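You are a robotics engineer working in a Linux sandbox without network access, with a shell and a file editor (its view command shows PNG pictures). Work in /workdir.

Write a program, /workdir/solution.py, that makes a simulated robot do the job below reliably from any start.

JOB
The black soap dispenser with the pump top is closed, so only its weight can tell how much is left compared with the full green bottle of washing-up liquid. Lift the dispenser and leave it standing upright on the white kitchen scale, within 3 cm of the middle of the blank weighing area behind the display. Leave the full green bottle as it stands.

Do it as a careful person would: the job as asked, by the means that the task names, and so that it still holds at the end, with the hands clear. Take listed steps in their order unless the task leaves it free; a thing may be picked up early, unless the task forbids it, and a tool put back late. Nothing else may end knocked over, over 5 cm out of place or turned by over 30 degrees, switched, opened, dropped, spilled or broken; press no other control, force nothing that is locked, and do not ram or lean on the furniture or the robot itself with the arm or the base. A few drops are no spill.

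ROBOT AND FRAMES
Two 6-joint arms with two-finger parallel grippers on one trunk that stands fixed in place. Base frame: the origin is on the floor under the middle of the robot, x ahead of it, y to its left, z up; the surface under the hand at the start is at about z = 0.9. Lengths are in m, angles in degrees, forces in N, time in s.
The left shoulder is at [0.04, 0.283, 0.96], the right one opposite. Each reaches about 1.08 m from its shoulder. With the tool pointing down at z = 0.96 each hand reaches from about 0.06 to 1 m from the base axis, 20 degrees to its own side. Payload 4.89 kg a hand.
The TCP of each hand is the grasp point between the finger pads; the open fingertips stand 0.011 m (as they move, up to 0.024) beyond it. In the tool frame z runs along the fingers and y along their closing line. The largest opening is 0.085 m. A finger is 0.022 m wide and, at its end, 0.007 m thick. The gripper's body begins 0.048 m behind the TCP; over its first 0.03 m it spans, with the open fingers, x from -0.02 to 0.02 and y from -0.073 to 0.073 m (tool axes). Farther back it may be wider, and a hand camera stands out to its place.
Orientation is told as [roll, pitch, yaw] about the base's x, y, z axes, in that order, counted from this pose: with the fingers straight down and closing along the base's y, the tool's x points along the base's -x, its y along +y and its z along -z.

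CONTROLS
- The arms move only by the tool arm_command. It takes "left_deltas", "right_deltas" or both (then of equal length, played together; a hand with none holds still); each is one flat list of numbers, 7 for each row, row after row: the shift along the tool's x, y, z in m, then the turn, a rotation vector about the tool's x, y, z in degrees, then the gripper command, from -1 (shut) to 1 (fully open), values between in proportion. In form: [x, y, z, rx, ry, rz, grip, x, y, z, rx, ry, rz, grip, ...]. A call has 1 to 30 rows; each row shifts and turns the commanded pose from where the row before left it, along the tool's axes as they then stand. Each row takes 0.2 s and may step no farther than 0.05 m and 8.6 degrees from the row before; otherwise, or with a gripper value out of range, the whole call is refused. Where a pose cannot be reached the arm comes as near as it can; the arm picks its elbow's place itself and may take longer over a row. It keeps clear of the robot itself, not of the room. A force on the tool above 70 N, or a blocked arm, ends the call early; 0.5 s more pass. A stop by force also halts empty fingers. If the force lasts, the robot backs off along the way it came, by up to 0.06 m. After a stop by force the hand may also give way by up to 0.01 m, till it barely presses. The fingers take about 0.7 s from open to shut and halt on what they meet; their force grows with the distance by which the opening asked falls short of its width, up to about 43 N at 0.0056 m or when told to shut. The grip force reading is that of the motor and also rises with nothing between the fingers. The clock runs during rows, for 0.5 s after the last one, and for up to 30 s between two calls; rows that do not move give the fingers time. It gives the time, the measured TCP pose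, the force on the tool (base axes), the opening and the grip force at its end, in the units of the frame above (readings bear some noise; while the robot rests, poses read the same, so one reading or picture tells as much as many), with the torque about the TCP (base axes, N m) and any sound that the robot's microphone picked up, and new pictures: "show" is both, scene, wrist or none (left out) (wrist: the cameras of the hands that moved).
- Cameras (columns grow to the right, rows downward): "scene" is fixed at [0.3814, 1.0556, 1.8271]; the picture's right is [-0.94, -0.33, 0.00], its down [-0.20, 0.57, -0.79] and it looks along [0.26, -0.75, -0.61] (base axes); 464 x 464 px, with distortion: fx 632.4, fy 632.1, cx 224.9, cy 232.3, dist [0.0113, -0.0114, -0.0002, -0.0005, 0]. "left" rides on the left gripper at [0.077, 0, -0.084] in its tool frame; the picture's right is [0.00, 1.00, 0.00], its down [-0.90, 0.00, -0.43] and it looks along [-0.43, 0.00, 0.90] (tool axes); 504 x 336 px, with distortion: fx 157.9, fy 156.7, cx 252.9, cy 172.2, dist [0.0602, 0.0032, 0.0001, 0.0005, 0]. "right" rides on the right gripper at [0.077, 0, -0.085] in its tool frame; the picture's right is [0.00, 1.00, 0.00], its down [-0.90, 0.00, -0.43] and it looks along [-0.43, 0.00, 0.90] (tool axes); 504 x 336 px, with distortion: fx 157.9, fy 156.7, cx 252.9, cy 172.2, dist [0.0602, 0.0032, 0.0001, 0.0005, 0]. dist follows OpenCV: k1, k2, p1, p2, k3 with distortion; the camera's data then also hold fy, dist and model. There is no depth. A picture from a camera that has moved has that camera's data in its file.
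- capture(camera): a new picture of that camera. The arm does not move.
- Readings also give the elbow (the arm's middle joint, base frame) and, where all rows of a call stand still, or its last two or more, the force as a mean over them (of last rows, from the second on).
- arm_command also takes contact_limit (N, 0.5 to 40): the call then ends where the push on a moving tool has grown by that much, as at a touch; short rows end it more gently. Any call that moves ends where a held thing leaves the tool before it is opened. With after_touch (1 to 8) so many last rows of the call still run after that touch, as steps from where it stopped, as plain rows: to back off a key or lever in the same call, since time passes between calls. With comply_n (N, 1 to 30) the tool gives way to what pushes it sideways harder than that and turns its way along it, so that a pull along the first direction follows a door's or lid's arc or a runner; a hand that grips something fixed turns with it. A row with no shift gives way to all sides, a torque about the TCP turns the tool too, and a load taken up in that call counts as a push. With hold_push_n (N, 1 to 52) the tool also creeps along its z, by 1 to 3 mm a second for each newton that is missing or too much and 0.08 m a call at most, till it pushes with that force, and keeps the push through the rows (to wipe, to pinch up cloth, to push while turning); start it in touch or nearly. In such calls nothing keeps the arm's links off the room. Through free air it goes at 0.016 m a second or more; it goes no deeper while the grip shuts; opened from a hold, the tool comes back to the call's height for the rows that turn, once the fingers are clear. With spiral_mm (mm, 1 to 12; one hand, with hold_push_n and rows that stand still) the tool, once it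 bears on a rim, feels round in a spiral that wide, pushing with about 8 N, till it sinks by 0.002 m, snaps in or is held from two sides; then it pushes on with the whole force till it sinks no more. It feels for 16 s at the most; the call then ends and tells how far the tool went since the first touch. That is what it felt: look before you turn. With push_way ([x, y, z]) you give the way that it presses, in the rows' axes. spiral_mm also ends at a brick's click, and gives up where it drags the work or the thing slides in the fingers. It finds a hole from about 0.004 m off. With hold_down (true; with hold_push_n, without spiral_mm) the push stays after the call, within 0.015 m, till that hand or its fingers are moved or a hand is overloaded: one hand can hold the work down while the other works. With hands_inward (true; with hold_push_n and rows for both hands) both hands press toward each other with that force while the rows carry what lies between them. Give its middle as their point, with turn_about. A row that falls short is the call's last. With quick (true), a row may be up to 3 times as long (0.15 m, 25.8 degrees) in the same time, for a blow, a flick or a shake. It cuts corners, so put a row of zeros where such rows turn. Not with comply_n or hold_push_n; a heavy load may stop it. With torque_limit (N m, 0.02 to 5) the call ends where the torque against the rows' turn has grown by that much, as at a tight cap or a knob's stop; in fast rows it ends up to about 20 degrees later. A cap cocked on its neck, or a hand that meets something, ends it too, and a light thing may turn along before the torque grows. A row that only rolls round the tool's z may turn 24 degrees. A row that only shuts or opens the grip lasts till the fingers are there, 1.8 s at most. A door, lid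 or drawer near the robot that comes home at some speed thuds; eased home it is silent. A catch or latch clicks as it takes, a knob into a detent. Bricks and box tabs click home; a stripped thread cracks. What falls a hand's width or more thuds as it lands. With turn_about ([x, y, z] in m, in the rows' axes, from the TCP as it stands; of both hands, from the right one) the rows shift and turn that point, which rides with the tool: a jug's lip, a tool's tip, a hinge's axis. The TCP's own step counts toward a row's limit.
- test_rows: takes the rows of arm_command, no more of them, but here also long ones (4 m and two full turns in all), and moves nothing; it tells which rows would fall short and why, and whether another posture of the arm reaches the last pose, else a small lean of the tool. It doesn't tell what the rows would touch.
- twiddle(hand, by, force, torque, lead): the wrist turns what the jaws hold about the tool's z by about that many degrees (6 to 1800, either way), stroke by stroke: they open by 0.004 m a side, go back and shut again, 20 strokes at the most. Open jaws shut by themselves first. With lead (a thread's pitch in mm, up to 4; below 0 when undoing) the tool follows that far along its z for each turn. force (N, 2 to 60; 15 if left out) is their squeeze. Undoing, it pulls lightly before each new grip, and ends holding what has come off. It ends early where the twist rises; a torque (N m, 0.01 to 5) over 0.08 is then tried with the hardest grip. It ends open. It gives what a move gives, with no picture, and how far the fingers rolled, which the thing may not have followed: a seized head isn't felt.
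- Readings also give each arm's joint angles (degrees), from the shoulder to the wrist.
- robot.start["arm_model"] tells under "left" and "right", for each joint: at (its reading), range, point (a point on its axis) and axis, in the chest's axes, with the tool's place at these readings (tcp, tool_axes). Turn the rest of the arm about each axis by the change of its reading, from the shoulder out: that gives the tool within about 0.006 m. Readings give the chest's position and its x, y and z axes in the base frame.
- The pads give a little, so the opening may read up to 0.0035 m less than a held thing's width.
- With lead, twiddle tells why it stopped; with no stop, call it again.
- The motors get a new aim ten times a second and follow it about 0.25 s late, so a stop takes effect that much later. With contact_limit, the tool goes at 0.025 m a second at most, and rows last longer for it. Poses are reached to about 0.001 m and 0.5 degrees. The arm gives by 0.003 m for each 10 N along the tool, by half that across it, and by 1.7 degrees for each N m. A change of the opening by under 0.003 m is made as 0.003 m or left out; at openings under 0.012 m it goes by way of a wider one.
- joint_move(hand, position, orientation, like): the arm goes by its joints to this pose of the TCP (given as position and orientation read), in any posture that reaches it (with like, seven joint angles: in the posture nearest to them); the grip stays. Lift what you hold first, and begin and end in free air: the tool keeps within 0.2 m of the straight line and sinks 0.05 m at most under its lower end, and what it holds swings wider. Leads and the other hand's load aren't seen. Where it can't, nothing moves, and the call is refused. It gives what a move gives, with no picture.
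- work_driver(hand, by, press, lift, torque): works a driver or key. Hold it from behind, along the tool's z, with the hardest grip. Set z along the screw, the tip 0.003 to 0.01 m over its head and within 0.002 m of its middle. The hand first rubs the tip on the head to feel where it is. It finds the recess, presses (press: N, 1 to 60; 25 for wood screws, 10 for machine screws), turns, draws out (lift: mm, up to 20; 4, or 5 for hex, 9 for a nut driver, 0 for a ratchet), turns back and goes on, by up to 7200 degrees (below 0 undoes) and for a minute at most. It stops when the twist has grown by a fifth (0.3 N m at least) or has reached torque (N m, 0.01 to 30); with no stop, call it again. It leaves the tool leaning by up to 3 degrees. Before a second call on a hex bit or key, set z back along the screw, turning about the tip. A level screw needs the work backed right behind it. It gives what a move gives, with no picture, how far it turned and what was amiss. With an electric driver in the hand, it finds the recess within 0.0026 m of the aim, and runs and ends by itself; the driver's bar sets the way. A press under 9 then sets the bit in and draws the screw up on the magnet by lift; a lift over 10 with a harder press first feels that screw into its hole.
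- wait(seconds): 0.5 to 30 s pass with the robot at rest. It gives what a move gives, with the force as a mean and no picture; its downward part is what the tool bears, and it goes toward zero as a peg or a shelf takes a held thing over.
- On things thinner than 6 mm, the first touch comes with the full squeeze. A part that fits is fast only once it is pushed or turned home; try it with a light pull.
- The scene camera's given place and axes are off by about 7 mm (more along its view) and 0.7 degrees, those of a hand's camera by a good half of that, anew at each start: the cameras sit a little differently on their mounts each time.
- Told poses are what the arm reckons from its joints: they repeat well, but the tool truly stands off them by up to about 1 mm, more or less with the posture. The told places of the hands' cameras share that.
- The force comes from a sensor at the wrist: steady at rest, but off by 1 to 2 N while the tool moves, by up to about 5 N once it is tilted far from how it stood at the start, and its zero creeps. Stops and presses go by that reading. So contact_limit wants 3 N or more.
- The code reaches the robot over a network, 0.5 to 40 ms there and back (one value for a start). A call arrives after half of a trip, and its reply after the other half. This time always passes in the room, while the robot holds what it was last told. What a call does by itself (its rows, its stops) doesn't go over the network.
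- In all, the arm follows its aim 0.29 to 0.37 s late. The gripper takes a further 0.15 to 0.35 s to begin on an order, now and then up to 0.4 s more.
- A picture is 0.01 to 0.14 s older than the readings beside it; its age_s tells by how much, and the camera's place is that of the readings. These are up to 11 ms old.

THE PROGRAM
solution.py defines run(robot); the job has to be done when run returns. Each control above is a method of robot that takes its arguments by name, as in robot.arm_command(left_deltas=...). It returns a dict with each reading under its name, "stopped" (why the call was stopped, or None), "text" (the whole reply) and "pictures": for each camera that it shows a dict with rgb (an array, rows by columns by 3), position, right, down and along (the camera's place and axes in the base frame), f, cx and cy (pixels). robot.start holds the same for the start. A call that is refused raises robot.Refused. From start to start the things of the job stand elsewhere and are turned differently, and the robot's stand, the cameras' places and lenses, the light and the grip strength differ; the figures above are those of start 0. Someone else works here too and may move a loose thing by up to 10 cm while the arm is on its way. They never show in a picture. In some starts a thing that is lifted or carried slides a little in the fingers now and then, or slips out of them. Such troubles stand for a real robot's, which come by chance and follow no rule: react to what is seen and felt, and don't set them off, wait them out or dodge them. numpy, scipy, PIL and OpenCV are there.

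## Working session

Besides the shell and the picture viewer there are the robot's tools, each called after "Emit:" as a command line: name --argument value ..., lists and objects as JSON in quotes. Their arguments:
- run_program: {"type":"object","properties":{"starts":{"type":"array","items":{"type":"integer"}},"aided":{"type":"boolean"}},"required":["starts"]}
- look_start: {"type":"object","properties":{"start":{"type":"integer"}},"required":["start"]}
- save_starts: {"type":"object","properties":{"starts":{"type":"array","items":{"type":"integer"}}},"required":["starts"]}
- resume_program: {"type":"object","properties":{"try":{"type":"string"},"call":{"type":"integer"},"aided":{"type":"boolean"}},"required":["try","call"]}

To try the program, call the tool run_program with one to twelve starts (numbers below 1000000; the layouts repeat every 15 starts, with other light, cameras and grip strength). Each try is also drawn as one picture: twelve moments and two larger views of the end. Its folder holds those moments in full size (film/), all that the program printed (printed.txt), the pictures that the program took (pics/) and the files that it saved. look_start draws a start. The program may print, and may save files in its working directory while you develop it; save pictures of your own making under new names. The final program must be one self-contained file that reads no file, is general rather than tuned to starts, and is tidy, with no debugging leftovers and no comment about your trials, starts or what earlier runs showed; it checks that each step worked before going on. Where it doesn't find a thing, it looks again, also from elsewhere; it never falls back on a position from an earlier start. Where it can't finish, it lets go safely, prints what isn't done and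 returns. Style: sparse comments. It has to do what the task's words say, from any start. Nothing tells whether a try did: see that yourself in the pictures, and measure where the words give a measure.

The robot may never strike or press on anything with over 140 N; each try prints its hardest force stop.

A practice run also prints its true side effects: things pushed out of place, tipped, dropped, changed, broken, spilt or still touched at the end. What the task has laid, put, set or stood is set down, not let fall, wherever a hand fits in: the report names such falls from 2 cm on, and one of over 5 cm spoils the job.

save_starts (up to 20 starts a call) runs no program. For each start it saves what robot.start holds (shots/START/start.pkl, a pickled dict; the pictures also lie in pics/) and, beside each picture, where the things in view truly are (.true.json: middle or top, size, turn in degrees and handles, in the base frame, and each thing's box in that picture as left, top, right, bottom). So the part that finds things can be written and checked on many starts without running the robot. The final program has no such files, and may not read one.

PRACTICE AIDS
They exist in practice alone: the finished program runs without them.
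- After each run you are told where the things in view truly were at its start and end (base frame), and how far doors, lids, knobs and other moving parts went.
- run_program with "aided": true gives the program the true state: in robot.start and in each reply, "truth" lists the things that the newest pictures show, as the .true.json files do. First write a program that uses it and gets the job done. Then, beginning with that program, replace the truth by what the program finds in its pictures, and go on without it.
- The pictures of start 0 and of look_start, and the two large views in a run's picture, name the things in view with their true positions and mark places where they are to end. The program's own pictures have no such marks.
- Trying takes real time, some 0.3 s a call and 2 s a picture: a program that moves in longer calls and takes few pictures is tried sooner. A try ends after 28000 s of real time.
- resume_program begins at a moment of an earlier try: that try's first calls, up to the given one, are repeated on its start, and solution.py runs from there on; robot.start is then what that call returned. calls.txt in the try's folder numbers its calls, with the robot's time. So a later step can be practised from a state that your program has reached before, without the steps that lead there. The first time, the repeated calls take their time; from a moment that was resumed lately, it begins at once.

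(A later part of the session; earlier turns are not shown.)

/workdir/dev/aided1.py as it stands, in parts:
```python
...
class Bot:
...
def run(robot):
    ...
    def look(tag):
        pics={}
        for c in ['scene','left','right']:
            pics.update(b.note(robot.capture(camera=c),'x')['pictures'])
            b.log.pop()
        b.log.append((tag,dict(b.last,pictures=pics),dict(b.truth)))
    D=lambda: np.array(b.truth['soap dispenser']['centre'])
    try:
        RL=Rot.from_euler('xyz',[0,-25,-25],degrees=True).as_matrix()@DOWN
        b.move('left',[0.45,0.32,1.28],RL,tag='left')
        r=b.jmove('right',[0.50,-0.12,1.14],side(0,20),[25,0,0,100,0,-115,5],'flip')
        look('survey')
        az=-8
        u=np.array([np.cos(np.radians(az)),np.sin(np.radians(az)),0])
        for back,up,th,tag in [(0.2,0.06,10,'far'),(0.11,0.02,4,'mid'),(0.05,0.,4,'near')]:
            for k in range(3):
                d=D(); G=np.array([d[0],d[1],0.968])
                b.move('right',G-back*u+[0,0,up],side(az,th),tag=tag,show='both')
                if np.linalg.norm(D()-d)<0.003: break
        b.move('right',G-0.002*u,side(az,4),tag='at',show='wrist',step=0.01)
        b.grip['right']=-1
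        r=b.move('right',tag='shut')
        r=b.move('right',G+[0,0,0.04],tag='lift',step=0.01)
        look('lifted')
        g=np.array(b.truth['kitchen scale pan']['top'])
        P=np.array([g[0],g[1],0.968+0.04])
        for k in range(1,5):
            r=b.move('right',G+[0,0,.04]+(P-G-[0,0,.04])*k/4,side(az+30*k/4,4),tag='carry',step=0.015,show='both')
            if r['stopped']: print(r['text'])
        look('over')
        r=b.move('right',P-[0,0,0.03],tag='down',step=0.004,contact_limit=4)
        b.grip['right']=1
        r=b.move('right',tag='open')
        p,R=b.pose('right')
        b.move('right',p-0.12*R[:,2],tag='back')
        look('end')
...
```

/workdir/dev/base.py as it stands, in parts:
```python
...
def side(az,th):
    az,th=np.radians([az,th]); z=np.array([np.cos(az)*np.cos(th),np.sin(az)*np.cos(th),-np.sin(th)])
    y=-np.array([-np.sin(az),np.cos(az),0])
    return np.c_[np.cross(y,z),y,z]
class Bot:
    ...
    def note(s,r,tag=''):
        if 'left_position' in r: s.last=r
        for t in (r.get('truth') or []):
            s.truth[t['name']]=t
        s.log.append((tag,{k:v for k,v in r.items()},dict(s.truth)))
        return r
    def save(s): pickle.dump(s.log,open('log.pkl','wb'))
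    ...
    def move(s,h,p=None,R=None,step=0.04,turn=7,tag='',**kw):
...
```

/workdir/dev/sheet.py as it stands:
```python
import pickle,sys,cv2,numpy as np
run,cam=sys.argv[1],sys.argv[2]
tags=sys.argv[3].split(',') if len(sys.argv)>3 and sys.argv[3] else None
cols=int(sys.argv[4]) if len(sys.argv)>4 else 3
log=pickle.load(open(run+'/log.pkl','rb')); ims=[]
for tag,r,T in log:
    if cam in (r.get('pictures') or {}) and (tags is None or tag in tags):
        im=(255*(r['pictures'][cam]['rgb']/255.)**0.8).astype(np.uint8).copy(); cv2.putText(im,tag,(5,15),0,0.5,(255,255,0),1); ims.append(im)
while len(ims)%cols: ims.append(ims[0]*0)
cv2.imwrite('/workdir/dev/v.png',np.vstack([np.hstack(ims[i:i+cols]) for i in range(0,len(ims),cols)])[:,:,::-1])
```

Emit:
run_program --starts '[1,2,3,4,5,6,7,8]' --aided true

```text
start 1: the program ran to its end; ended at 31 s after 27 calls; force stops 0; side effects: none; picture: runs/003_start1/film.png
truly, at the start (base frame, m): soap dispenser middle [0.932, -0.128, 0.961], turned 112.0 degrees; kitchen scale pan top [0.638, 0.089, 0.918], turned -90.0 degrees; washing-up liquid middle [0.607, 0.463, 1.012], turned 119.0 degrees; kitchen scale middle [0.62, 0.089, 0.909], turned -90.0 degrees; kitchen scale tare button middle [0.534, 0.034, 0.919], slid to -0.0 (shut 0.0, open 0.002); water filter lever middle [0.901, -0.39, 1.183], turned to 0.0 degrees (shut 0.0, open 80.0)
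truly, at the end (base frame, m): soap dispenser middle [0.64, 0.09, 0.979], turned 143.0 degrees; kitchen scale pan top [0.638, 0.089, 0.918], turned -90.0 degrees; washing-up liquid middle [0.607, 0.463, 1.012], turned 119.0 degrees; kitchen scale tare button middle [0.534, 0.034, 0.919], slid to -0.0 (shut 0.0, open 0.002); kitchen scale middle [0.62, 0.089, 0.909], turned -90.0 degrees; soap pump middle [0.647, 0.099, 1.072], slid to -0.0 (shut 0.0, open 0.018); wide top drawer middle [0.659, 0.345, 0.734], slid to 0.0 (shut 0.0, open 0.4)
truly, parts that move: kitchen scale tare button slides from 0 (shut) to 2 (open) mm: -0 at the start, -0 to -0 on the way, -0 at the end; water filter lever turns from 0 (shut) to 80 (open) degrees: 0 at the start, 0 to 0 on the way, 0 at the end; soap pump slides from 0 (shut) to 18 (open) mm: -0 at the start, -0 to -0 on the way, -0 at the end; wide top drawer slides from 0 (shut) to 400 (open) mm: 0 at the start, 0 to 0 on the way, 0 at the end

start 2: the program ran to its end; ended at 31 s after 29 calls; force stops 0; side effects: none; picture: runs/003_start2/film.png
truly, at the start (base frame, m): soap dispenser middle [0.683, -0.044, 0.961], turned -96.0 degrees; kitchen scale pan top [0.588, 0.217, 0.918], turned -90.0 degrees; washing-up liquid middle [0.559, 0.53, 1.012], turned 90.0 degrees; soap pump middle [0.672, -0.043, 1.054], slid to -0.0 (shut 0.0, open 0.018); kitchen scale tare button middle [0.484, 0.162, 0.919], slid to -0.0 (shut 0.0, open 0.002); kitchen scale middle [0.57, 0.217, 0.909], turned -90.0 degrees
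truly, at the end (base frame, m): soap dispenser middle [0.593, 0.216, 0.979], turned -80.0 degrees; kitchen scale pan top [0.588, 0.217, 0.918], turned -90.0 degrees; washing-up liquid middle [0.559, 0.53, 1.012], turned 90.0 degrees; kitchen scale tare button middle [0.484, 0.162, 0.919], slid to -0.0 (shut 0.0, open 0.002); soap pump middle [0.582, 0.214, 1.072], slid to -0.0 (shut 0.0, open 0.018); kitchen scale middle [0.57, 0.217, 0.909], turned -90.0 degrees; wide top drawer middle [0.609, 0.395, 0.734], slid to 0.0 (shut 0.0, open 0.4)
truly, parts that move: soap pump slides from 0 (shut) to 18 (open) mm: -0 at the start, -0 to -0 on the way, -0 at the end; kitchen scale tare button slides from 0 (shut) to 2 (open) mm: -0 at the start, -0 to -0 on the way, -0 at the end; water filter lever turns from 0 (shut) to 80 (open) degrees: 0 at the start, 0 to 0 on the way, 0 at the end; wide top drawer slides from 0 (shut) to 400 (open) mm: 0 at the start, 0 to 0 on the way, 0 at the end

start 3: the program ran to its end; ended at 33 s after 29 calls; force stops 0; side effects: soap dispenser tipped; picture: runs/003_start3/film.png
truly, at the start (base frame, m): soap dispenser middle [0.822, -0.108, 0.961], turned -68.0 degrees; kitchen scale pan top [0.608, 0.12, 0.918], turned -90.0 degrees; washing-up liquid middle [0.612, 0.387, 1.012], turned -82.0 degrees; kitchen scale middle [0.59, 0.12, 0.909], turned -90.0 degrees; kitchen scale tare button middle [0.504, 0.065, 0.919], slid to -0.0 (shut 0.0, open 0.002); soap pump middle [0.812, -0.112, 1.054], slid to -0.0 (shut 0.0, open 0.018)
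truly, at the end (base frame, m): soap dispenser middle [0.985, -0.228, 0.936], turned 3.0 degrees; kitchen scale pan top [0.608, 0.12, 0.918], turned -90.0 degrees; washing-up liquid middle [0.612, 0.387, 1.012], turned -82.0 degrees; kitchen scale tare button middle [0.504, 0.065, 0.919], slid to -0.0 (shut 0.0, open 0.002); kitchen scale middle [0.59, 0.12, 0.909], turned -90.0 degrees; wide top drawer middle [0.659, 0.345, 0.734], slid to 0.0 (shut 0.0, open 0.4)
truly, parts that move: kitchen scale tare button slides from 0 (shut) to 2 (open) mm: -0 at the start, -0 to -0 on the way, -0 at the end; soap pump slides from 0 (shut) to 18 (open) mm: -0 at the start, -0 to -0 on the way, -0 at the end; water filter lever turns from 0 (shut) to 80 (open) degrees: 0 at the start, 0 to 0 on the way, 0 at the end; wide top drawer slides from 0 (shut) to 400 (open) mm: 0 at the start, 0 to 0 on the way, 0 at the end

start 4: the program ran to its end; ended at 29 s after 27 calls; force stops 0; side effects: none; picture: runs/003_start4/film.png
truly, at the start (base frame, m): soap dispenser middle [0.908, -0.075, 0.961], turned 125.0 degrees; kitchen scale pan top [0.688, 0.186, 0.918], turned -90.0 degrees; washing-up liquid middle [0.682, 0.361, 1.012], turned -14.0 degrees; kitchen scale tare button middle [0.584, 0.131, 0.919], slid to -0.0 (shut 0.0, open 0.002); kitchen scale middle [0.67, 0.186, 0.909], turned -90.0 degrees; soap pump middle [0.917, -0.069, 1.054], slid to -0.0 (shut 0.0, open 0.018)
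truly, at the end (base frame, m): soap dispenser middle [0.692, 0.187, 0.979], turned 154.0 degrees; kitchen scale pan top [0.688, 0.186, 0.918], turned -90.0 degrees; washing-up liquid middle [0.682, 0.361, 1.012], turned -14.0 degrees; kitchen scale tare button middle [0.584, 0.131, 0.919], slid to -0.0 (shut 0.0, open 0.002); kitchen scale middle [0.67, 0.186, 0.909], turned -90.0 degrees; soap pump middle [0.696, 0.196, 1.072], slid to -0.0 (shut 0.0, open 0.018); wide top drawer middle [0.709, 0.345, 0.734], slid to 0.0 (shut 0.0, open 0.4)
truly, parts that move: kitchen scale tare button slides from 0 (shut) to 2 (open) mm: -0 at the start, -0 to -0 on the way, -0 at the end; soap pump slides from 0 (shut) to 18 (open) mm: -0 at the start, -0 to -0 on the way, -0 at the end; water filter lever turns from 0 (shut) to 80 (open) degrees: 0 at the start, 0 to 0 on the way, 0 at the end; wide top drawer slides from 0 (shut) to 400 (open) mm: 0 at the start, 0 to 0 on the way, 0 at the end

start 5: the program ran to its end; ended at 30 s after 27 calls; force stops 0; side effects: none; picture: runs/003_start5/film.png
truly, at the start (base frame, m): soap dispenser middle [0.935, -0.09, 0.961], turned -87.0 degrees; kitchen scale pan top [0.638, 0.175, 0.918], turned -90.0 degrees; washing-up liquid middle [0.635, 0.513, 1.012], turned 34.0 degrees; kitchen scale tare button middle [0.534, 0.12, 0.919], slid to -0.0 (shut 0.0, open 0.002); kitchen scale middle [0.62, 0.175, 0.909], turned -90.0 degrees
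truly, at the end (base frame, m): soap dispenser middle [0.641, 0.176, 0.979], turned -57.0 degrees; kitchen scale pan top [0.638, 0.175, 0.918], turned -90.0 degrees; washing-up liquid middle [0.635, 0.513, 1.012], turned 34.0 degrees; kitchen scale tare button middle [0.534, 0.12, 0.919], slid to -0.0 (shut 0.0, open 0.002); kitchen scale middle [0.62, 0.175, 0.909], turned -90.0 degrees; soap pump middle [0.632, 0.17, 1.072], slid to -0.0 (shut 0.0, open 0.018); wide top drawer middle [0.659, 0.345, 0.734], slid to 0.0 (shut 0.0, open 0.4)
truly, parts that move: kitchen scale tare button slides from 0 (shut) to 2 (open) mm: -0 at the start, -0 to -0 on the way, -0 at the end; soap pump slides from 0 (shut) to 18 (open) mm: -0 at the start, -0 to -0 on the way, -0 at the end; wide top drawer slides from 0 (shut) to 400 (open) mm: 0 at the start, 0 to 0 on the way, 0 at the end

start 6: the program ran to its end; ended at 30 s after 27 calls; force stops 0; side effects: none; picture: runs/003_start6/film.png
truly, at the start (base frame, m): soap dispenser middle [0.899, -0.151, 0.961], turned -108.0 degrees; kitchen scale pan top [0.604, 0.07, 0.918], turned -90.0 degrees; washing-up liquid middle [0.61, 0.353, 1.012], turned -32.0 degrees; kitchen scale middle [0.586, 0.07, 0.909], turned -90.0 degrees; kitchen scale tare button middle [0.5, 0.015, 0.919], slid to -0.0 (shut 0.0, open 0.002); soap pump middle [0.888, -0.148, 1.054], slid to -0.0 (shut 0.0, open 0.018); water filter lever middle [0.901, -0.44, 1.183], turned to 0.0 degrees (shut 0.0, open 80.0); oil cruet middle [0.881, -0.304, 0.977], turned -90.0 degrees; serving spoon middle [0.724, 0.582, 1.066], turned -119.0 degrees
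truly, at the end (base frame, m): soap dispenser middle [0.607, 0.071, 0.979], turned -77.0 degrees; kitchen scale pan top [0.604, 0.07, 0.918], turned -90.0 degrees; washing-up liquid middle [0.61, 0.353, 1.012], turned -32.0 degrees; kitchen scale tare button middle [0.5, 0.015, 0.919], slid to -0.0 (shut 0.0, open 0.002); kitchen scale middle [0.586, 0.07, 0.909], turned -90.0 degrees; soap pump middle [0.596, 0.068, 1.072], slid to -0.0 (shut 0.0, open 0.018); wide top drawer middle [0.659, 0.295, 0.734], slid to 0.0 (shut 0.0, open 0.4)
truly, parts that move: kitchen scale tare button slides from 0 (shut) to 2 (open) mm: -0 at the start, -0 to -0 on the way, -0 at the end; soap pump slides from 0 (shut) to 18 (open) mm: -0 at the start, -0 to -0 on the way, -0 at the end; water filter lever turns from 0 (shut) to 80 (open) degrees: 0 at the start, 0 to 0 on the way, 0 at the end; wide top drawer slides from 0 (shut) to 400 (open) mm: 0 at the start, 0 to 0 on the way, 0 at the end

start 7: the program ran to its end; ended at 28 s after 27 calls; force stops 0; side effects: none; picture: runs/003_start7/film.png
truly, at the start (base frame, m): soap dispenser middle [0.75, -0.03, 0.961], turned 16.0 degrees; kitchen scale pan top [0.688, 0.22, 0.918], turned -90.0 degrees; washing-up liquid middle [0.644, 0.386, 1.012], turned -91.0 degrees; kitchen scale tare button middle [0.584, 0.165, 0.919], slid to -0.0 (shut 0.0, open 0.002); kitchen scale middle [0.67, 0.22, 0.909], turned -90.0 degrees; soap pump middle [0.753, -0.041, 1.054], slid to -0.0 (shut 0.0, open 0.018)
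truly, at the end (base frame, m): soap dispenser middle [0.69, 0.221, 0.979], turned 46.0 degrees; kitchen scale pan top [0.688, 0.22, 0.918], turned -90.0 degrees; washing-up liquid middle [0.644, 0.386, 1.012], turned -91.0 degrees; kitchen scale tare button middle [0.584, 0.165, 0.919], slid to -0.0 (shut 0.0, open 0.002); kitchen scale middle [0.67, 0.22, 0.909], turned -90.0 degrees; soap pump middle [0.698, 0.213, 1.072], slid to -0.0 (shut 0.0, open 0.018); wide top drawer middle [0.709, 0.395, 0.734], slid to 0.0 (shut 0.0, open 0.4)
truly, parts that move: kitchen scale tare button slides from 0 (shut) to 2 (open) mm: -0 at the start, -0 to -0 on the way, -0 at the end; soap pump slides from 0 (shut) to 18 (open) mm: -0 at the start, -0 to -0 on the way, -0 at the end; water filter lever turns from 0 (shut) to 80 (open) degrees: 0 at the start, 0 to 0 on the way, 0 at the end; wide top drawer slides from 0 (shut) to 400 (open) mm: 0 at the start, 0 to 0 on the way, 0 at the end

start 8: the program ran to its end; ended at 31 s after 29 calls; force stops 0; side effects: none; picture: runs/003_start8/film.png
truly, at the start (base frame, m): soap dispenser middle [0.864, -0.028, 0.961], turned -70.0 degrees; kitchen scale pan top [0.588, 0.238, 0.918], turned -90.0 degrees; washing-up liquid middle [0.54, 0.435, 1.012], turned -126.0 degrees; kitchen scale middle [0.57, 0.238, 0.909], turned -90.0 degrees; kitchen scale tare button middle [0.484, 0.183, 0.919], slid to -0.0 (shut 0.0, open 0.002); water filter lever middle [0.851, -0.34, 1.183], turned to 0.0 degrees (shut 0.0, open 80.0); soap pump middle [0.854, -0.032, 1.054], slid to -0.0 (shut 0.0, open 0.018); oil cruet middle [0.865, -0.136, 0.977], turned -90.0 degrees; serving spoon middle [0.674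, 0.683, 1.066], turned -118.0 degrees; nylon turner middle [0.657, 0.713, 1.035], turned -179.0 degrees; whisk middle [0.728, 0.705, 1.084], turned -14.0 degrees; ladle middle [0.677, 0.74, 1.052], turned 118.0 degrees; utensil holder middle [0.69, 0.715, 0.99], turned -90.0 degrees
truly, at the end (base frame, m): soap dispenser middle [0.591, 0.235, 0.979], turned -44.0 degrees; kitchen scale pan top [0.588, 0.238, 0.918], turned -90.0 degrees; washing-up liquid middle [0.54, 0.435, 1.012], turned -126.0 degrees; kitchen scale tare button middle [0.484, 0.183, 0.919], slid to -0.0 (shut 0.0, open 0.002); soap pump middle [0.583, 0.227, 1.072], slid to -0.0 (shut 0.0, open 0.018); kitchen scale middle [0.57, 0.238, 0.909], turned -90.0 degrees; wide top drawer middle [0.609, 0.395, 0.734], slid to 0.0 (shut 0.0, open 0.4)
truly, parts that move: kitchen scale tare button slides from 0 (shut) to 2 (open) mm: -0 at the start, -0 to -0 on the way, -0 at the end; water filter lever turns from 0 (shut) to 80 (open) degrees: 0 at the start, 0 to 0 on the way, 0 at the end; soap pump slides from 0 (shut) to 18 (open) mm: -0 at the start, -0 to -0 on the way, -0 at the end; wide top drawer slides from 0 (shut) to 400 (open) mm: 0 at the start, 0 to 0 on the way, 0 at the end
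```

```bash
cd /workdir; cut -c1-330 runs/003_start3/say.txt | sed 's/\[[-0-9., ]*\] None/ /; s/T \[[^]]*\]//' ; for i in 2 8; do echo; grep -v carry runs/003_start$i/say.txt | awk '{print $1,$3,$4,$5,$6}' | tr '\n' ';'; grep -o "('soap disp[^)]*)" runs/003_start$i/say.txt | uniq | head -4;  done; python3 dev/sheet.py runs/003_start3 right survey,far,mid,near,at,lifted,carry 4
```

```text
left left 1.9 [0.4501, 0.3198, 1.28] [-0.1, -24.9, -24.8] F [1.2, 1.1, -0.4]  op 0.0851 0.2   [] [('soap disp', [0.822, -0.108, 0.961], 0), ('kitchen s', [0.59, 0.12, 0.909], 0)]
flip right 6.9 [0.4995, -0.1201, 1.1398] [0.0, 70.2, -179.8] F [-1.7, 0.2, -2.0]  op 0.0851 0.0   [] [('soap disp', [0.822, -0.108, 0.961], 0), ('kitchen s', [0.59, 0.12, 0.909], 0)]
far right 8.6 [0.6237, -0.0803, 1.0274] [-0.8, 79.6, 171.1] F [-2.9, -0.3, -1.8]  op 0.0851 0.0   [] [('soap disp', [0.822, -0.108, 0.961], 0), ('kitchen s', [0.59, 0.12, 0.909], 0)]
mid right 9.9 [0.7136, -0.0931, 0.989] [0.3, 86.0, 172.0] F [-3.2, 0.5, -2.6]  op 0.0851 0.1   [] [('soap disp', [0.822, -0.108, 0.961], 0), ('kitchen s', [0.59, 0.12, 0.909], 0)]
near right 11.1 [0.7728, -0.1011, 0.968] [-0.2, 86.0, 172.0] F [-2.9, -0.1, -2.8]  op 0.0851 0.1   [] [('soap disp', [0.864, -0.136, 0.937], 81), ('kitchen s', [0.59, 0.12, 0.909], 0)]
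near right 12.2 [0.8137, -0.1284, 0.9685] [-1.0, 86.0, 171.4] F [-4.4, 1.8, -1.2]  op 0.0851 0.1   [] [('soap disp', [0.915, -0.139, 0.936], 83), ('kitchen s', [0.59, 0.12, 0.909], 0)]
near right 13.3 [0.866, -0.1329, 0.968] [2.5, 86.1, 174.1] F [-4.7, 1.7, -1.5]  op 0.0851 0.7   [] [('soap disp', [0.955, -0.158, 0.936], 83), ('kitchen s', [0.59, 0.12, 0.909], 0)]
at right 15.0 [0.9134, -0.1388, 0.9681] [2.3, 86.1, 174.5] F [-3.8, 1.7, -2.6]  op 0.0851 0.3   [] [('soap disp', [0.981, -0.18, 0.935], 83), ('kitchen s', [0.59, 0.12, 0.909], 0)]
shut right 16.9 [0.9136, -0.1393, 0.9679] [2.1, 86.2, 174.0] F [-2.3, 0.0, -2.1]  op 0.0 27.4   [] [('soap disp', [0.982, -0.229, 0.936], 83), ('kitchen s', [0.59, 0.12, 0.909], 0)]
lift right 18.6 [0.9153, -0.1385, 1.0078] [2.2, 86.2, 174.0] F [-2.7, 0.4, -2.8]  op 0.0 27.3   [] [('soap disp', [0.985, -0.228, 0.936], 83), ('kitchen s', [0.59, 0.12, 0.909], 0)]
carry right 20.7 [0.8376, -0.0745, 1.0081] [-1.9, 86.0, 177.8] F [-2.0, -0.1, -1.9]  op 0.0 26.9   [] [('soap disp', [0.985, -0.228, 0.936], 83), ('kitchen s', [0.59, 0.12, 0.909], 0)]
carry right 22.8 [0.7614, -0.0093, 1.0083] [-1.6, 86.0, -174.8] F [-2.3, 0.2, -1.7]  op 0.0 27.8   [] [('soap disp', [0.985, -0.228, 0.936], 83), ('kitchen s', [0.59, 0.12, 0.909], 0)]
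carry right 24.9 [0.6845, 0.0548, 1.0079] [-1.2, 86.0, -166.6] F [-1.6, 0.1, -1.5]  op 0.0 27.7   [] [('soap disp', [0.985, -0.228, 0.936], 83), ('kitchen s', [0.59, 0.12, 0.909], 0)]
carry right 26.9 [0.6081, 0.1198, 1.0085] [-0.4, 86.0, -158.2] F [-1.8, -0.2, -1.4]  op 0.0 27.2   [] [('soap disp', [0.985, -0.228, 0.936], 83), ('kitchen s', [0.59, 0.12, 0.909], 0)]
down right 29.3 [0.6085, 0.1197, 0.9772] [-0.5, 86.0, -158.2] F [-2.5, -0.3, -0.9]  op 0.0 27.5   [] [('soap disp', [0.985, -0.228, 0.936], 83), ('kitchen s', [0.59, 0.12, 0.909], 0)]
open right 31.2 [0.6085, 0.1197, 0.977] [-0.5, 86.0, -158.2] F [-2.5, -0.2, -0.6]  op 0.0851 0.0   [] [('soap disp', [0.985, -0.228, 0.936], 83), ('kitchen s', [0.59, 0.12, 0.909], 0)]
back right 32.4 [0.4975, 0.0745, 0.9863] [-0.7, 86.0, -158.4] F [-1.8, -0.1, -1.1]  op 0.0851 0.0   [] [('soap disp', [0.985, -0.228, 0.936], 83), ('kitchen s', [0.59, 0.12, 0.909], 0)]

left 1.8 [0.4501, 0.3195, 1.28];flip 6.8 [0.5001, -0.1205, 1.1398];far 8.3 [0.485, -0.0153, 1.0282];mid 9.5 [0.5743, -0.0291, 0.9876];near 10.5 [0.6336, -0.0365, 0.9679];near 11.6 [0.683, -0.0639, 0.968];near 12.6 [0.7163, -0.0933, 0.968];at 14.2 [0.7624, -0.0995, 0.9681];shut 16.3 [0.7624, -0.0992, 0.9678];lift 17.9 [0.7658, -0.1008, 1.0081];down 28.1 [0.5881, 0.2172, 0.9909];open 29.3 [0.5881, 0.2172, 0.991];back 30.6 [0.4772, 0.172, 0.9985];('soap disp', [0.683, -0.044, 0.961], 0)
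('soap disp', [0.733, -0.071, 0.963], 5)
('soap disp', [0.765, -0.1, 0.961], 0)
('soap disp', [0.769, -0.101, 1.001], 0)

left 1.9 [0.4496, 0.32, 1.2799];flip 6.8 [0.4999, -0.1199, 1.1397];far 8.8 [0.6662, 0.0003, 1.0283];mid 10.1 [0.7546, -0.0128, 0.9878];mid 11.2 [0.7197, 0.0407, 0.9882];mid 12.1 [0.722, 0.0384, 0.9882];near 13.2 [0.7815, 0.0302, 0.968];at 14.9 [0.8292, 0.0232, 0.9683];shut 17.0 [0.829, 0.023, 0.9682];lift 18.5 [0.8312, 0.0234, 1.0078];down 28.3 [0.5878, 0.2387, 0.9892];open 29.6 [0.5878, 0.2387, 0.9893];back 30.9 [0.4766, 0.1931, 0.9974];('soap disp', [0.864, -0.028, 0.961], 0)
('soap disp', [0.829, 0.026, 0.962], 3)
('soap disp', [0.831, 0.023, 0.961], 0)
('soap disp', [0.833, 0.023, 1.001], 0)
```

View /workdir/dev/v.png

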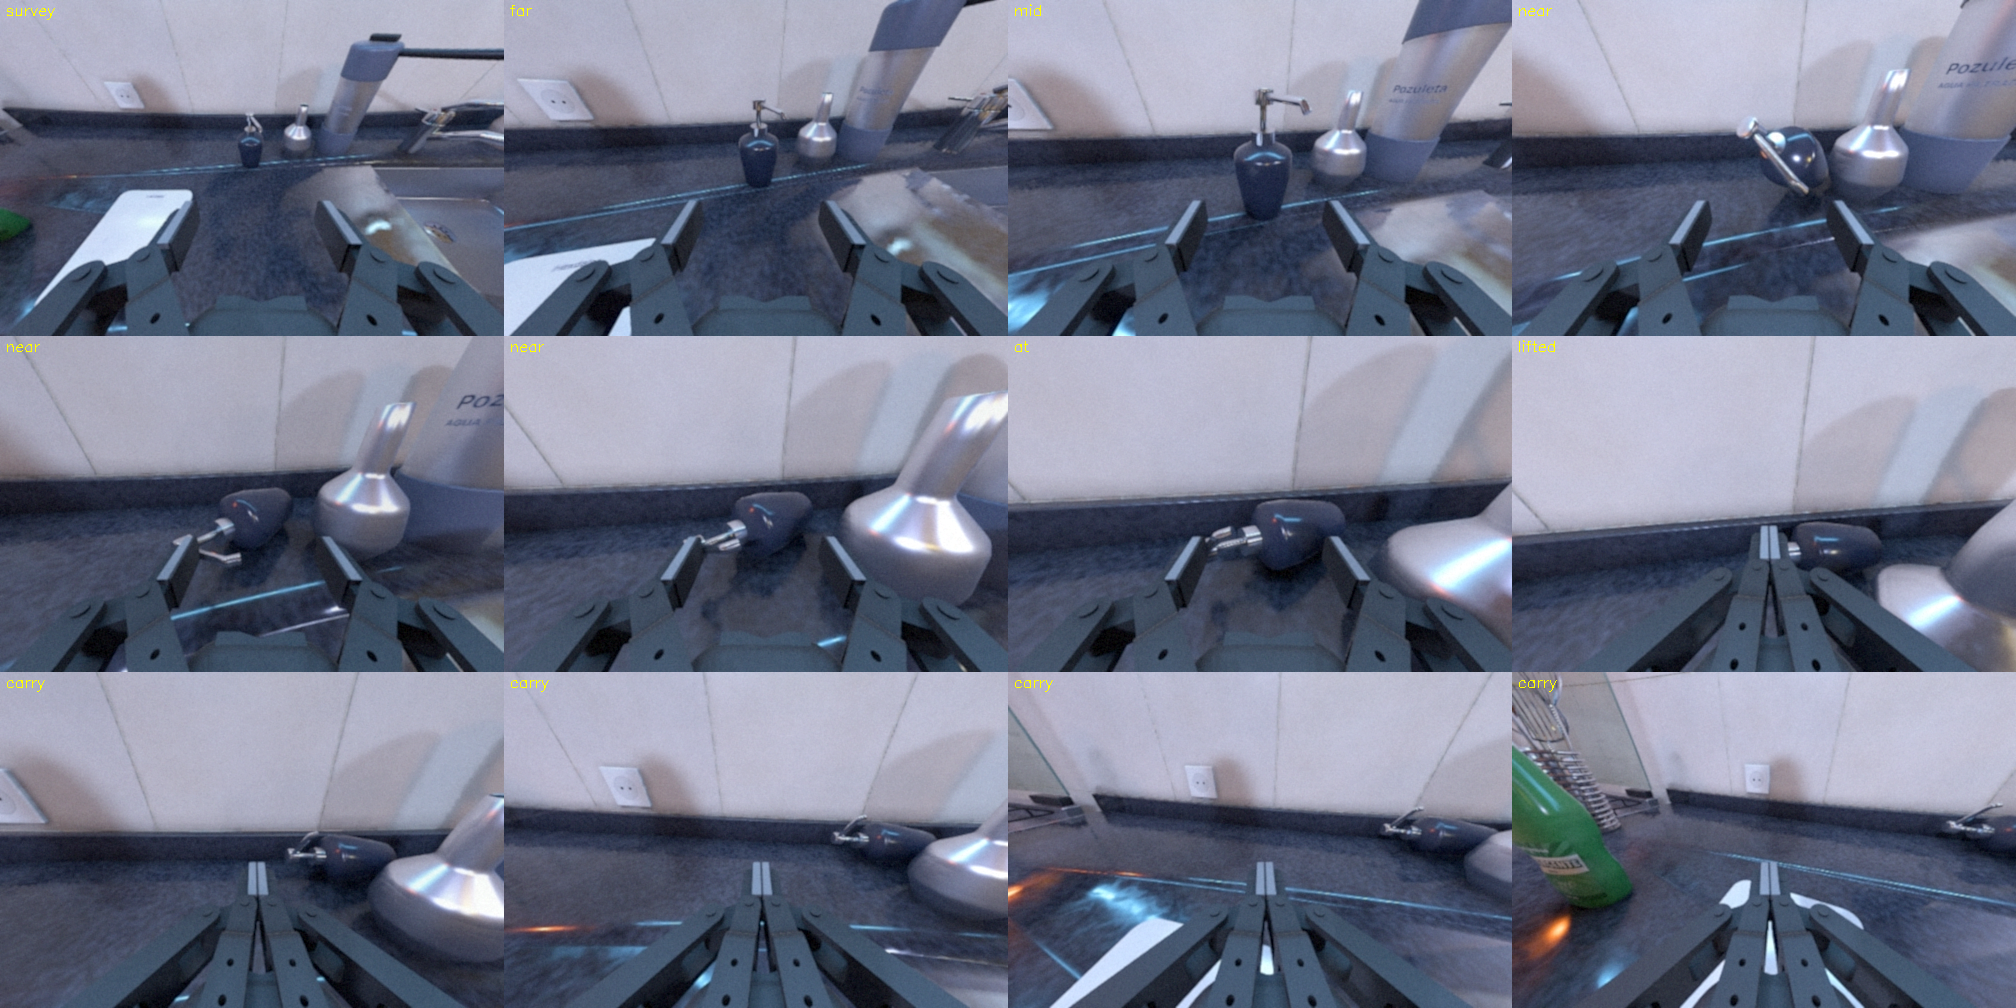

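```bash
cd /workdir; cut -c1-100 runs/003_start3/calls.txt | head -12
cat dev/base.py > solution.py; cat >> solution.py <<'E'
import time
def run(robot):
    b=Bot(robot)
    try:
        az=-8
        u=np.array([np.cos(np.radians(az)),np.sin(np.radians(az)),0])
        G=np.array([0.822,-0.108,0.968])
        for back,up in [(0.095,0.015),(0.08,0.01),(0.065,0.005),(0.05,0)]:
            b.move('right',G-back*u+[0,0,up],side(az,4),tag='step',show='wrist')
            t=b.truth['soap dispenser']
            if np.linalg.norm(np.array(t['centre'])-[0.822,-0.108,0.961])>0.001:
                for k in range(11):
                    r=b.note(robot.capture(camera='right'),'cap'); t=b.truth['soap dispenser']
                    print(r['taken'],t['centre'],t['tilt'],t['yaw'],file=b.out)
                    time.sleep(0.1)
                break
        b.note(robot.wait(seconds=3)); r=b.note(robot.capture(camera='right'),'cap'); print(b.truth['soap dispenser'],b.truth['soap pump'],file=b.out,flush=True)
    finally: b.save()
E
```

```text
1 1.9 s arm_command
2 6.9 s joint_move
3 6.9 s capture
4 6.9 s capture
5 6.9 s capture
6 8.6 s arm_command
7 9.9 s arm_command
8 11.1 s arm_command
9 12.2 s arm_command
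10 13.3 s arm_command
11 15.0 s arm_command
12 16.9 s arm_command
```

Emit:
resume_program --try "runs/003_start3" --call 7 --aided true

```text
start 3: the program ran to its end; ended at 16 s after 14 calls; force stops 0; side effects: soap dispenser tipped; picture: runs/004_start3/film.png
truly, at the start (base frame, m): soap dispenser middle [0.822, -0.108, 0.961], turned -68.0 degrees; kitchen scale pan top [0.608, 0.12, 0.918], turned -90.0 degrees; washing-up liquid middle [0.612, 0.387, 1.012], turned -82.0 degrees; kitchen scale middle [0.59, 0.12, 0.909], turned -90.0 degrees; kitchen scale tare button middle [0.504, 0.065, 0.919], slid to -0.0 (shut 0.0, open 0.002); soap pump middle [0.812, -0.112, 1.054], slid to -0.0 (shut 0.0, open 0.018)
truly, at the end (base frame, m): soap dispenser middle [0.892, -0.114, 0.936], turned 26.0 degrees; kitchen scale pan top [0.608, 0.12, 0.918], turned -90.0 degrees; washing-up liquid middle [0.612, 0.387, 1.012], turned -82.0 degrees; soap pump middle [0.831, -0.046, 0.954], slid to -0.0 (shut 0.0, open 0.018); oil cruet middle [0.885, -0.254, 0.977], turned -90.0 degrees; kitchen scale middle [0.59, 0.12, 0.909], turned -90.0 degrees; kitchen scale tare button middle [0.504, 0.065, 0.919], slid to -0.0 (shut 0.0, open 0.002); water filter lever middle [0.901, -0.39, 1.183], turned to 0.0 degrees (shut 0.0, open 80.0)
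truly, parts that move: kitchen scale tare button slides from 0 (shut) to 2 (open) mm: -0 at the start, -0 to -0 on the way, -0 at the end; soap pump slides from 0 (shut) to 18 (open) mm: -0 at the start, -0 to -0 on the way, -0 at the end; water filter lever turns from 0 (shut) to 80 (open) degrees: 0 at the start, 0 to 0 on the way, 0 at the end
```

```bash
cd /workdir; cut -c1-330 runs/004_start3/say.txt | sed 's/\[[-0-9., ]*\] None/ /; s/T \[[^]]*\]//'; python3 dev/sheet.py runs/004_start3 right step,cap 4
```

```text
step right 10.8 [0.7281, -0.0951, 0.9829] [0.0, 86.0, 172.1] F [-2.8, 1.0, -1.8]  op 0.0851 0.0   [] [('soap disp', [0.86, -0.14, 0.961], 0), ('kitchen s', [0.59, 0.12, 0.909], 0)]
 [0.864, -0.144, 0.962] 2 -70.0
 [0.874, -0.153, 0.965] 12 -70.0
 [0.879, -0.156, 0.967] 20 -73.0
 [0.88, -0.154, 0.958] 52 -88.0
 [0.861, -0.132, 0.943] 89 -137.0
 [0.86, -0.124, 0.939] 96 -165.0
 [0.873, -0.126, 0.936] 86 -38.0
 [0.879, -0.124, 0.936] 83 5.0
 [0.884, -0.12, 0.936] 83 19.0
 [0.887, -0.118, 0.936] 83 23.0
 [0.89, -0.116, 0.936] 83 25.0
{'name': 'soap dispenser', 'centre': [0.892, -0.114, 0.936], 'size': [0.074, 0.074, 0.122], 'yaw': 26.0, 'tilt': 83, 'foot_top_z': [0.876, 0.995]} {'name': 'soap pump', 'centre': [0.831, -0.046, 0.954], 'handles': [[0.831, -0.031, 0.949]], 'moves': 'slides', 'axis': [0.59, -0.8, -0.13], 'now': -0.0, 'shut_open': [0.0, 0.018]}
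```

View /workdir/dev/v.png

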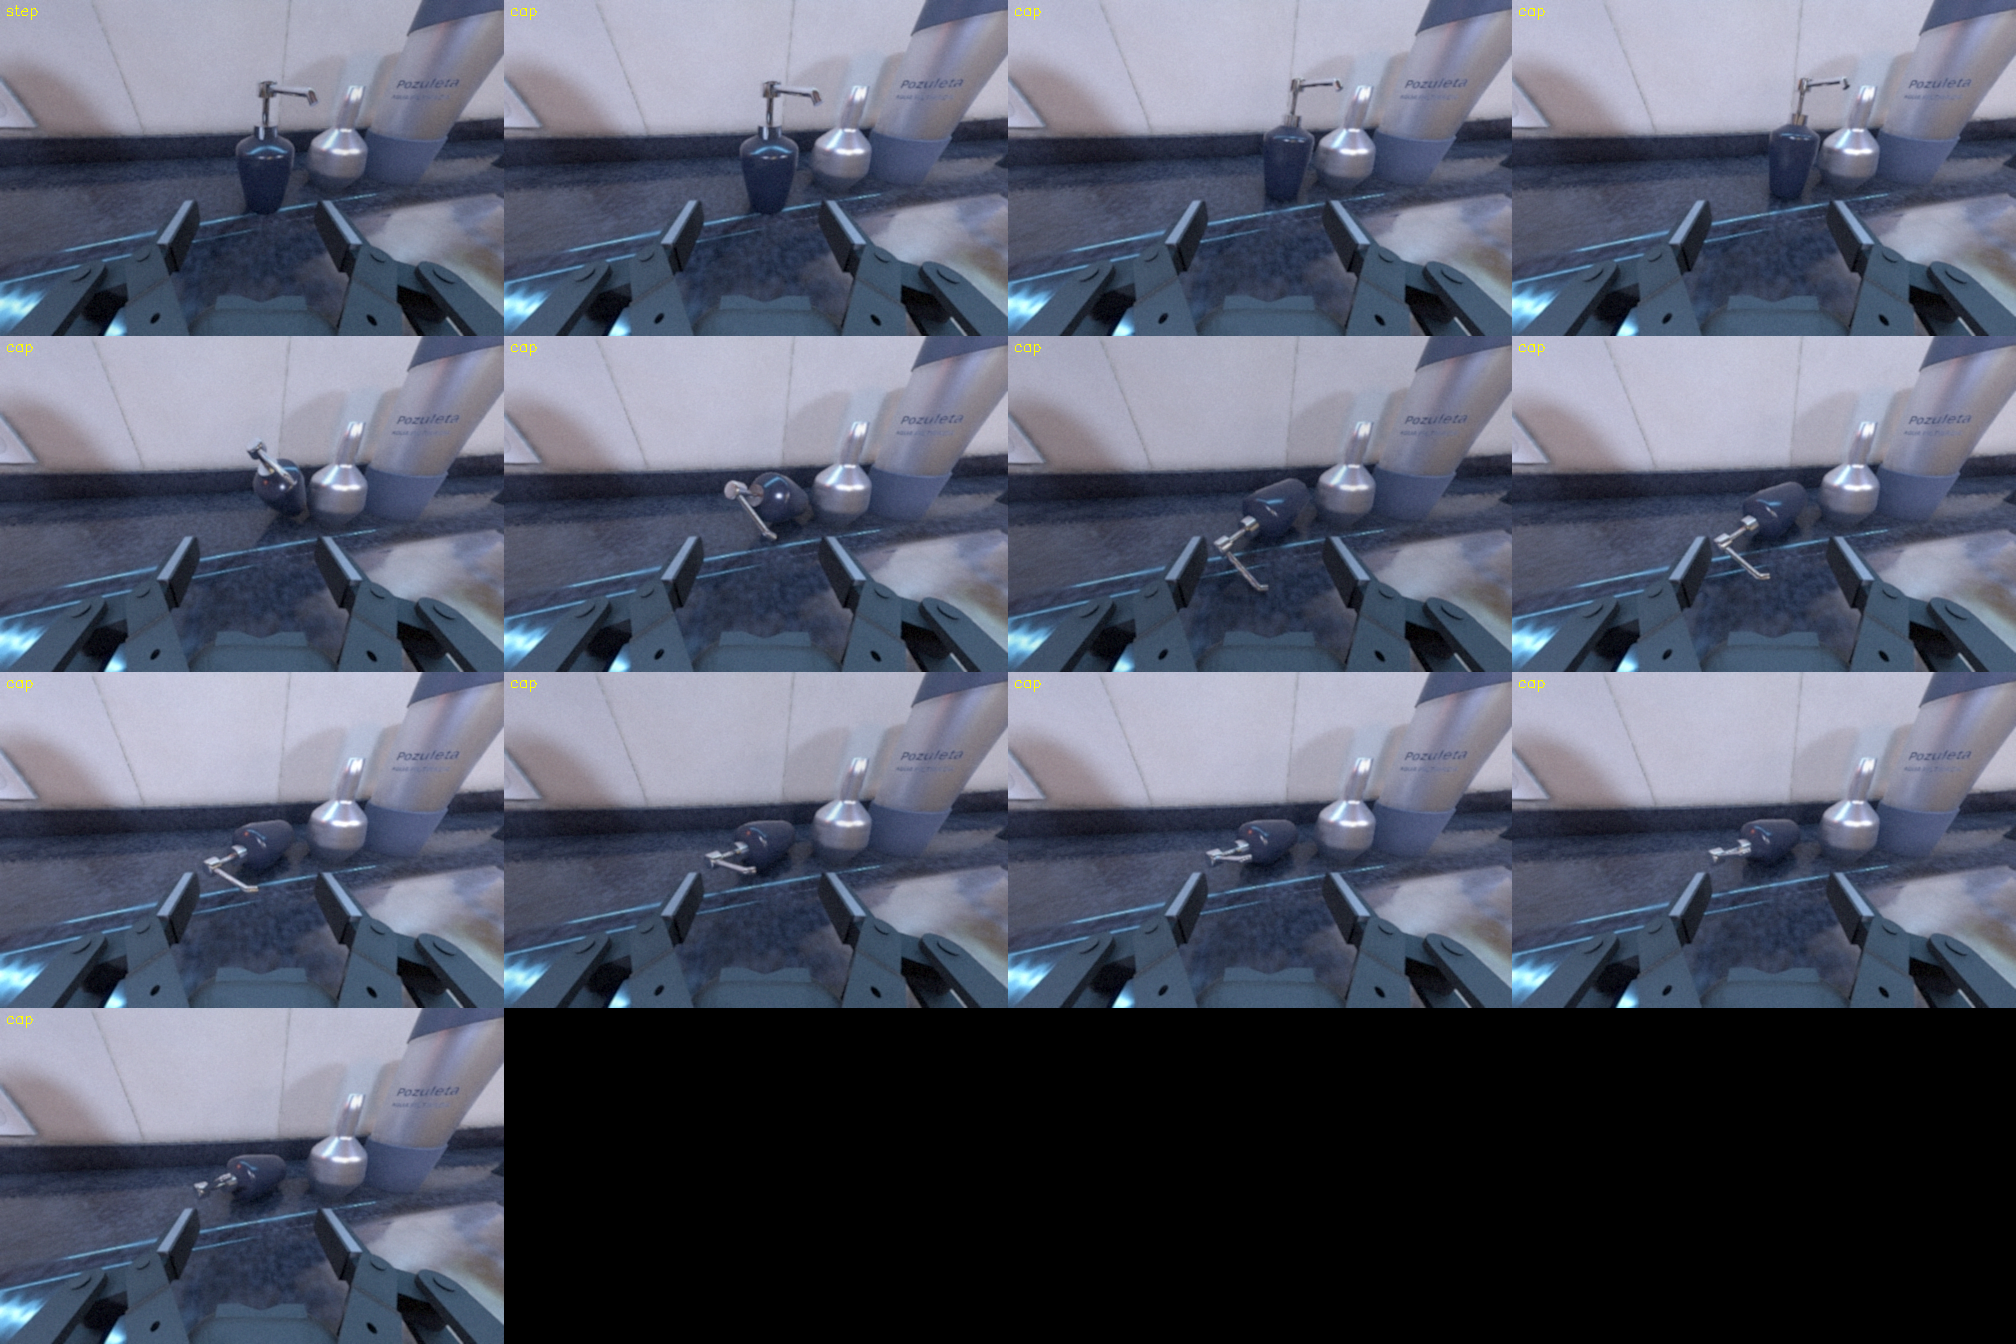

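```bash
cd /workdir; python3 - <<'E'
s=open('dev/aided1.py').read()
s=s.replace("""                if np.linalg.norm(D()-d)<0.003: break
""","""                if np.linalg.norm(D()-d)<0.003: break
                b.note(robot.wait(seconds=3)); look('moved')
                if b.truth['soap dispenser']['tilt']>30: return
""")
s=s.replace("b.move('left',[0.45,0.32,1.28],RL,tag='left')","b.move('left',[0.45,0.32,1.28],RL,tag='left')")
s=s.replace("[0.50,-0.12,1.14],side(0,20)","[0.48,-0.12,1.12],side(0,20)").replace("tag='carry',step=0.015,show='both'","tag='carry',step=0.015,show='wrist'")
open('solution.py','w').write(s); open('dev/aided2.py','w').write(s)
E
cat > dev/summ.py <<'E'
import pickle,sys,glob,numpy as np,re
for run in sorted(glob.glob(f'/workdir/runs/{sys.argv[1]}*'),key=lambda r:int(r.split('start')[1])):
    log=pickle.load(open(run+'/log.pkl','rb')); out=[]; prev={}; rel0=None
    for tag,r,T in log:
        for n in ['soap dispenser','kitchen scale','oil cruet','washing-up liquid']:
            if n in T:
                c=np.array(T[n]['centre'])
                if n in prev and np.linalg.norm(c-prev[n])>0.003 and (n!='soap dispenser' or tag in('left','flip','survey','far','mid','near','moved','at')): out.append(f"{n[:4]}@{tag}:{(c-prev[n]).round(3)} tilt {T[n]['tilt']}")
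                prev[n]=c
        if tag in('lifted','carry','over'): out.append(f"[{(prev['soap dispenser'][2]-r['right_position'][2])*1e3:.0f},{T['soap dispenser']['tilt']},{r['right_opening']*1e3:.1f}]")
        if r.get('stopped') and tag!='down': out.append(tag+':'+r['stopped'][:120])
    print(run.split('/')[-1],' '.join(out))
E
python3 dev/summ.py 003
```

```text
003_start1 [-8,0,73.3] [-8,0,73.3] [-7,0,73.3] [-8,0,73.3] [-8,0,73.3] [-8,0,73.3]
003_start2 soap@near:[ 0.05  -0.027  0.002] tilt 5 soap@near:[ 0.032 -0.029 -0.002] tilt 0 [-6,0,73.2] [-6,0,73.2] [-11,2,72.7] [-11,2,72.7] [-11,3,72.7] [-11,3,72.7]
003_start3 soap@near:[ 0.042 -0.028 -0.024] tilt 81 soap@near:[ 0.051 -0.003 -0.001] tilt 83 soap@near:[ 0.04  -0.019  0.   ] tilt 83 soap@at:[ 0.026 -0.022 -0.001] tilt 83 [-72,83,0.0] [-72,83,0.0] [-72,83,0.0] [-72,83,0.0] [-72,83,0.0] [-72,83,0.0]
003_start4 [-8,0,73.1] [-8,0,73.1] [-7,0,73.1] [-7,1,73.1] [-8,0,73.1] [-8,0,73.1]
003_start5 [-7,0,73.2] [-7,0,73.2] [-8,0,73.2] [-7,1,73.2] [-7,0,73.2] [-7,0,73.2]
003_start6 [-7,0,72.9] [-7,0,72.9] [-7,0,72.9] [-7,0,72.9] [-7,0,72.9] [-7,0,72.9]
003_start7 [-6,0,73.2] [-7,0,73.2] [-6,0,73.2] [-6,1,73.2] [-6,0,73.2] [-6,0,73.2]
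003_start8 soap@mid:[-0.035  0.054  0.001] tilt 3 soap@mid:[ 0.002 -0.003 -0.001] tilt 0 [-7,0,73.3] [-8,0,73.3] [-7,0,73.3] [-7,0,73.3] [-7,0,73.3] [-7,0,73.3]
```

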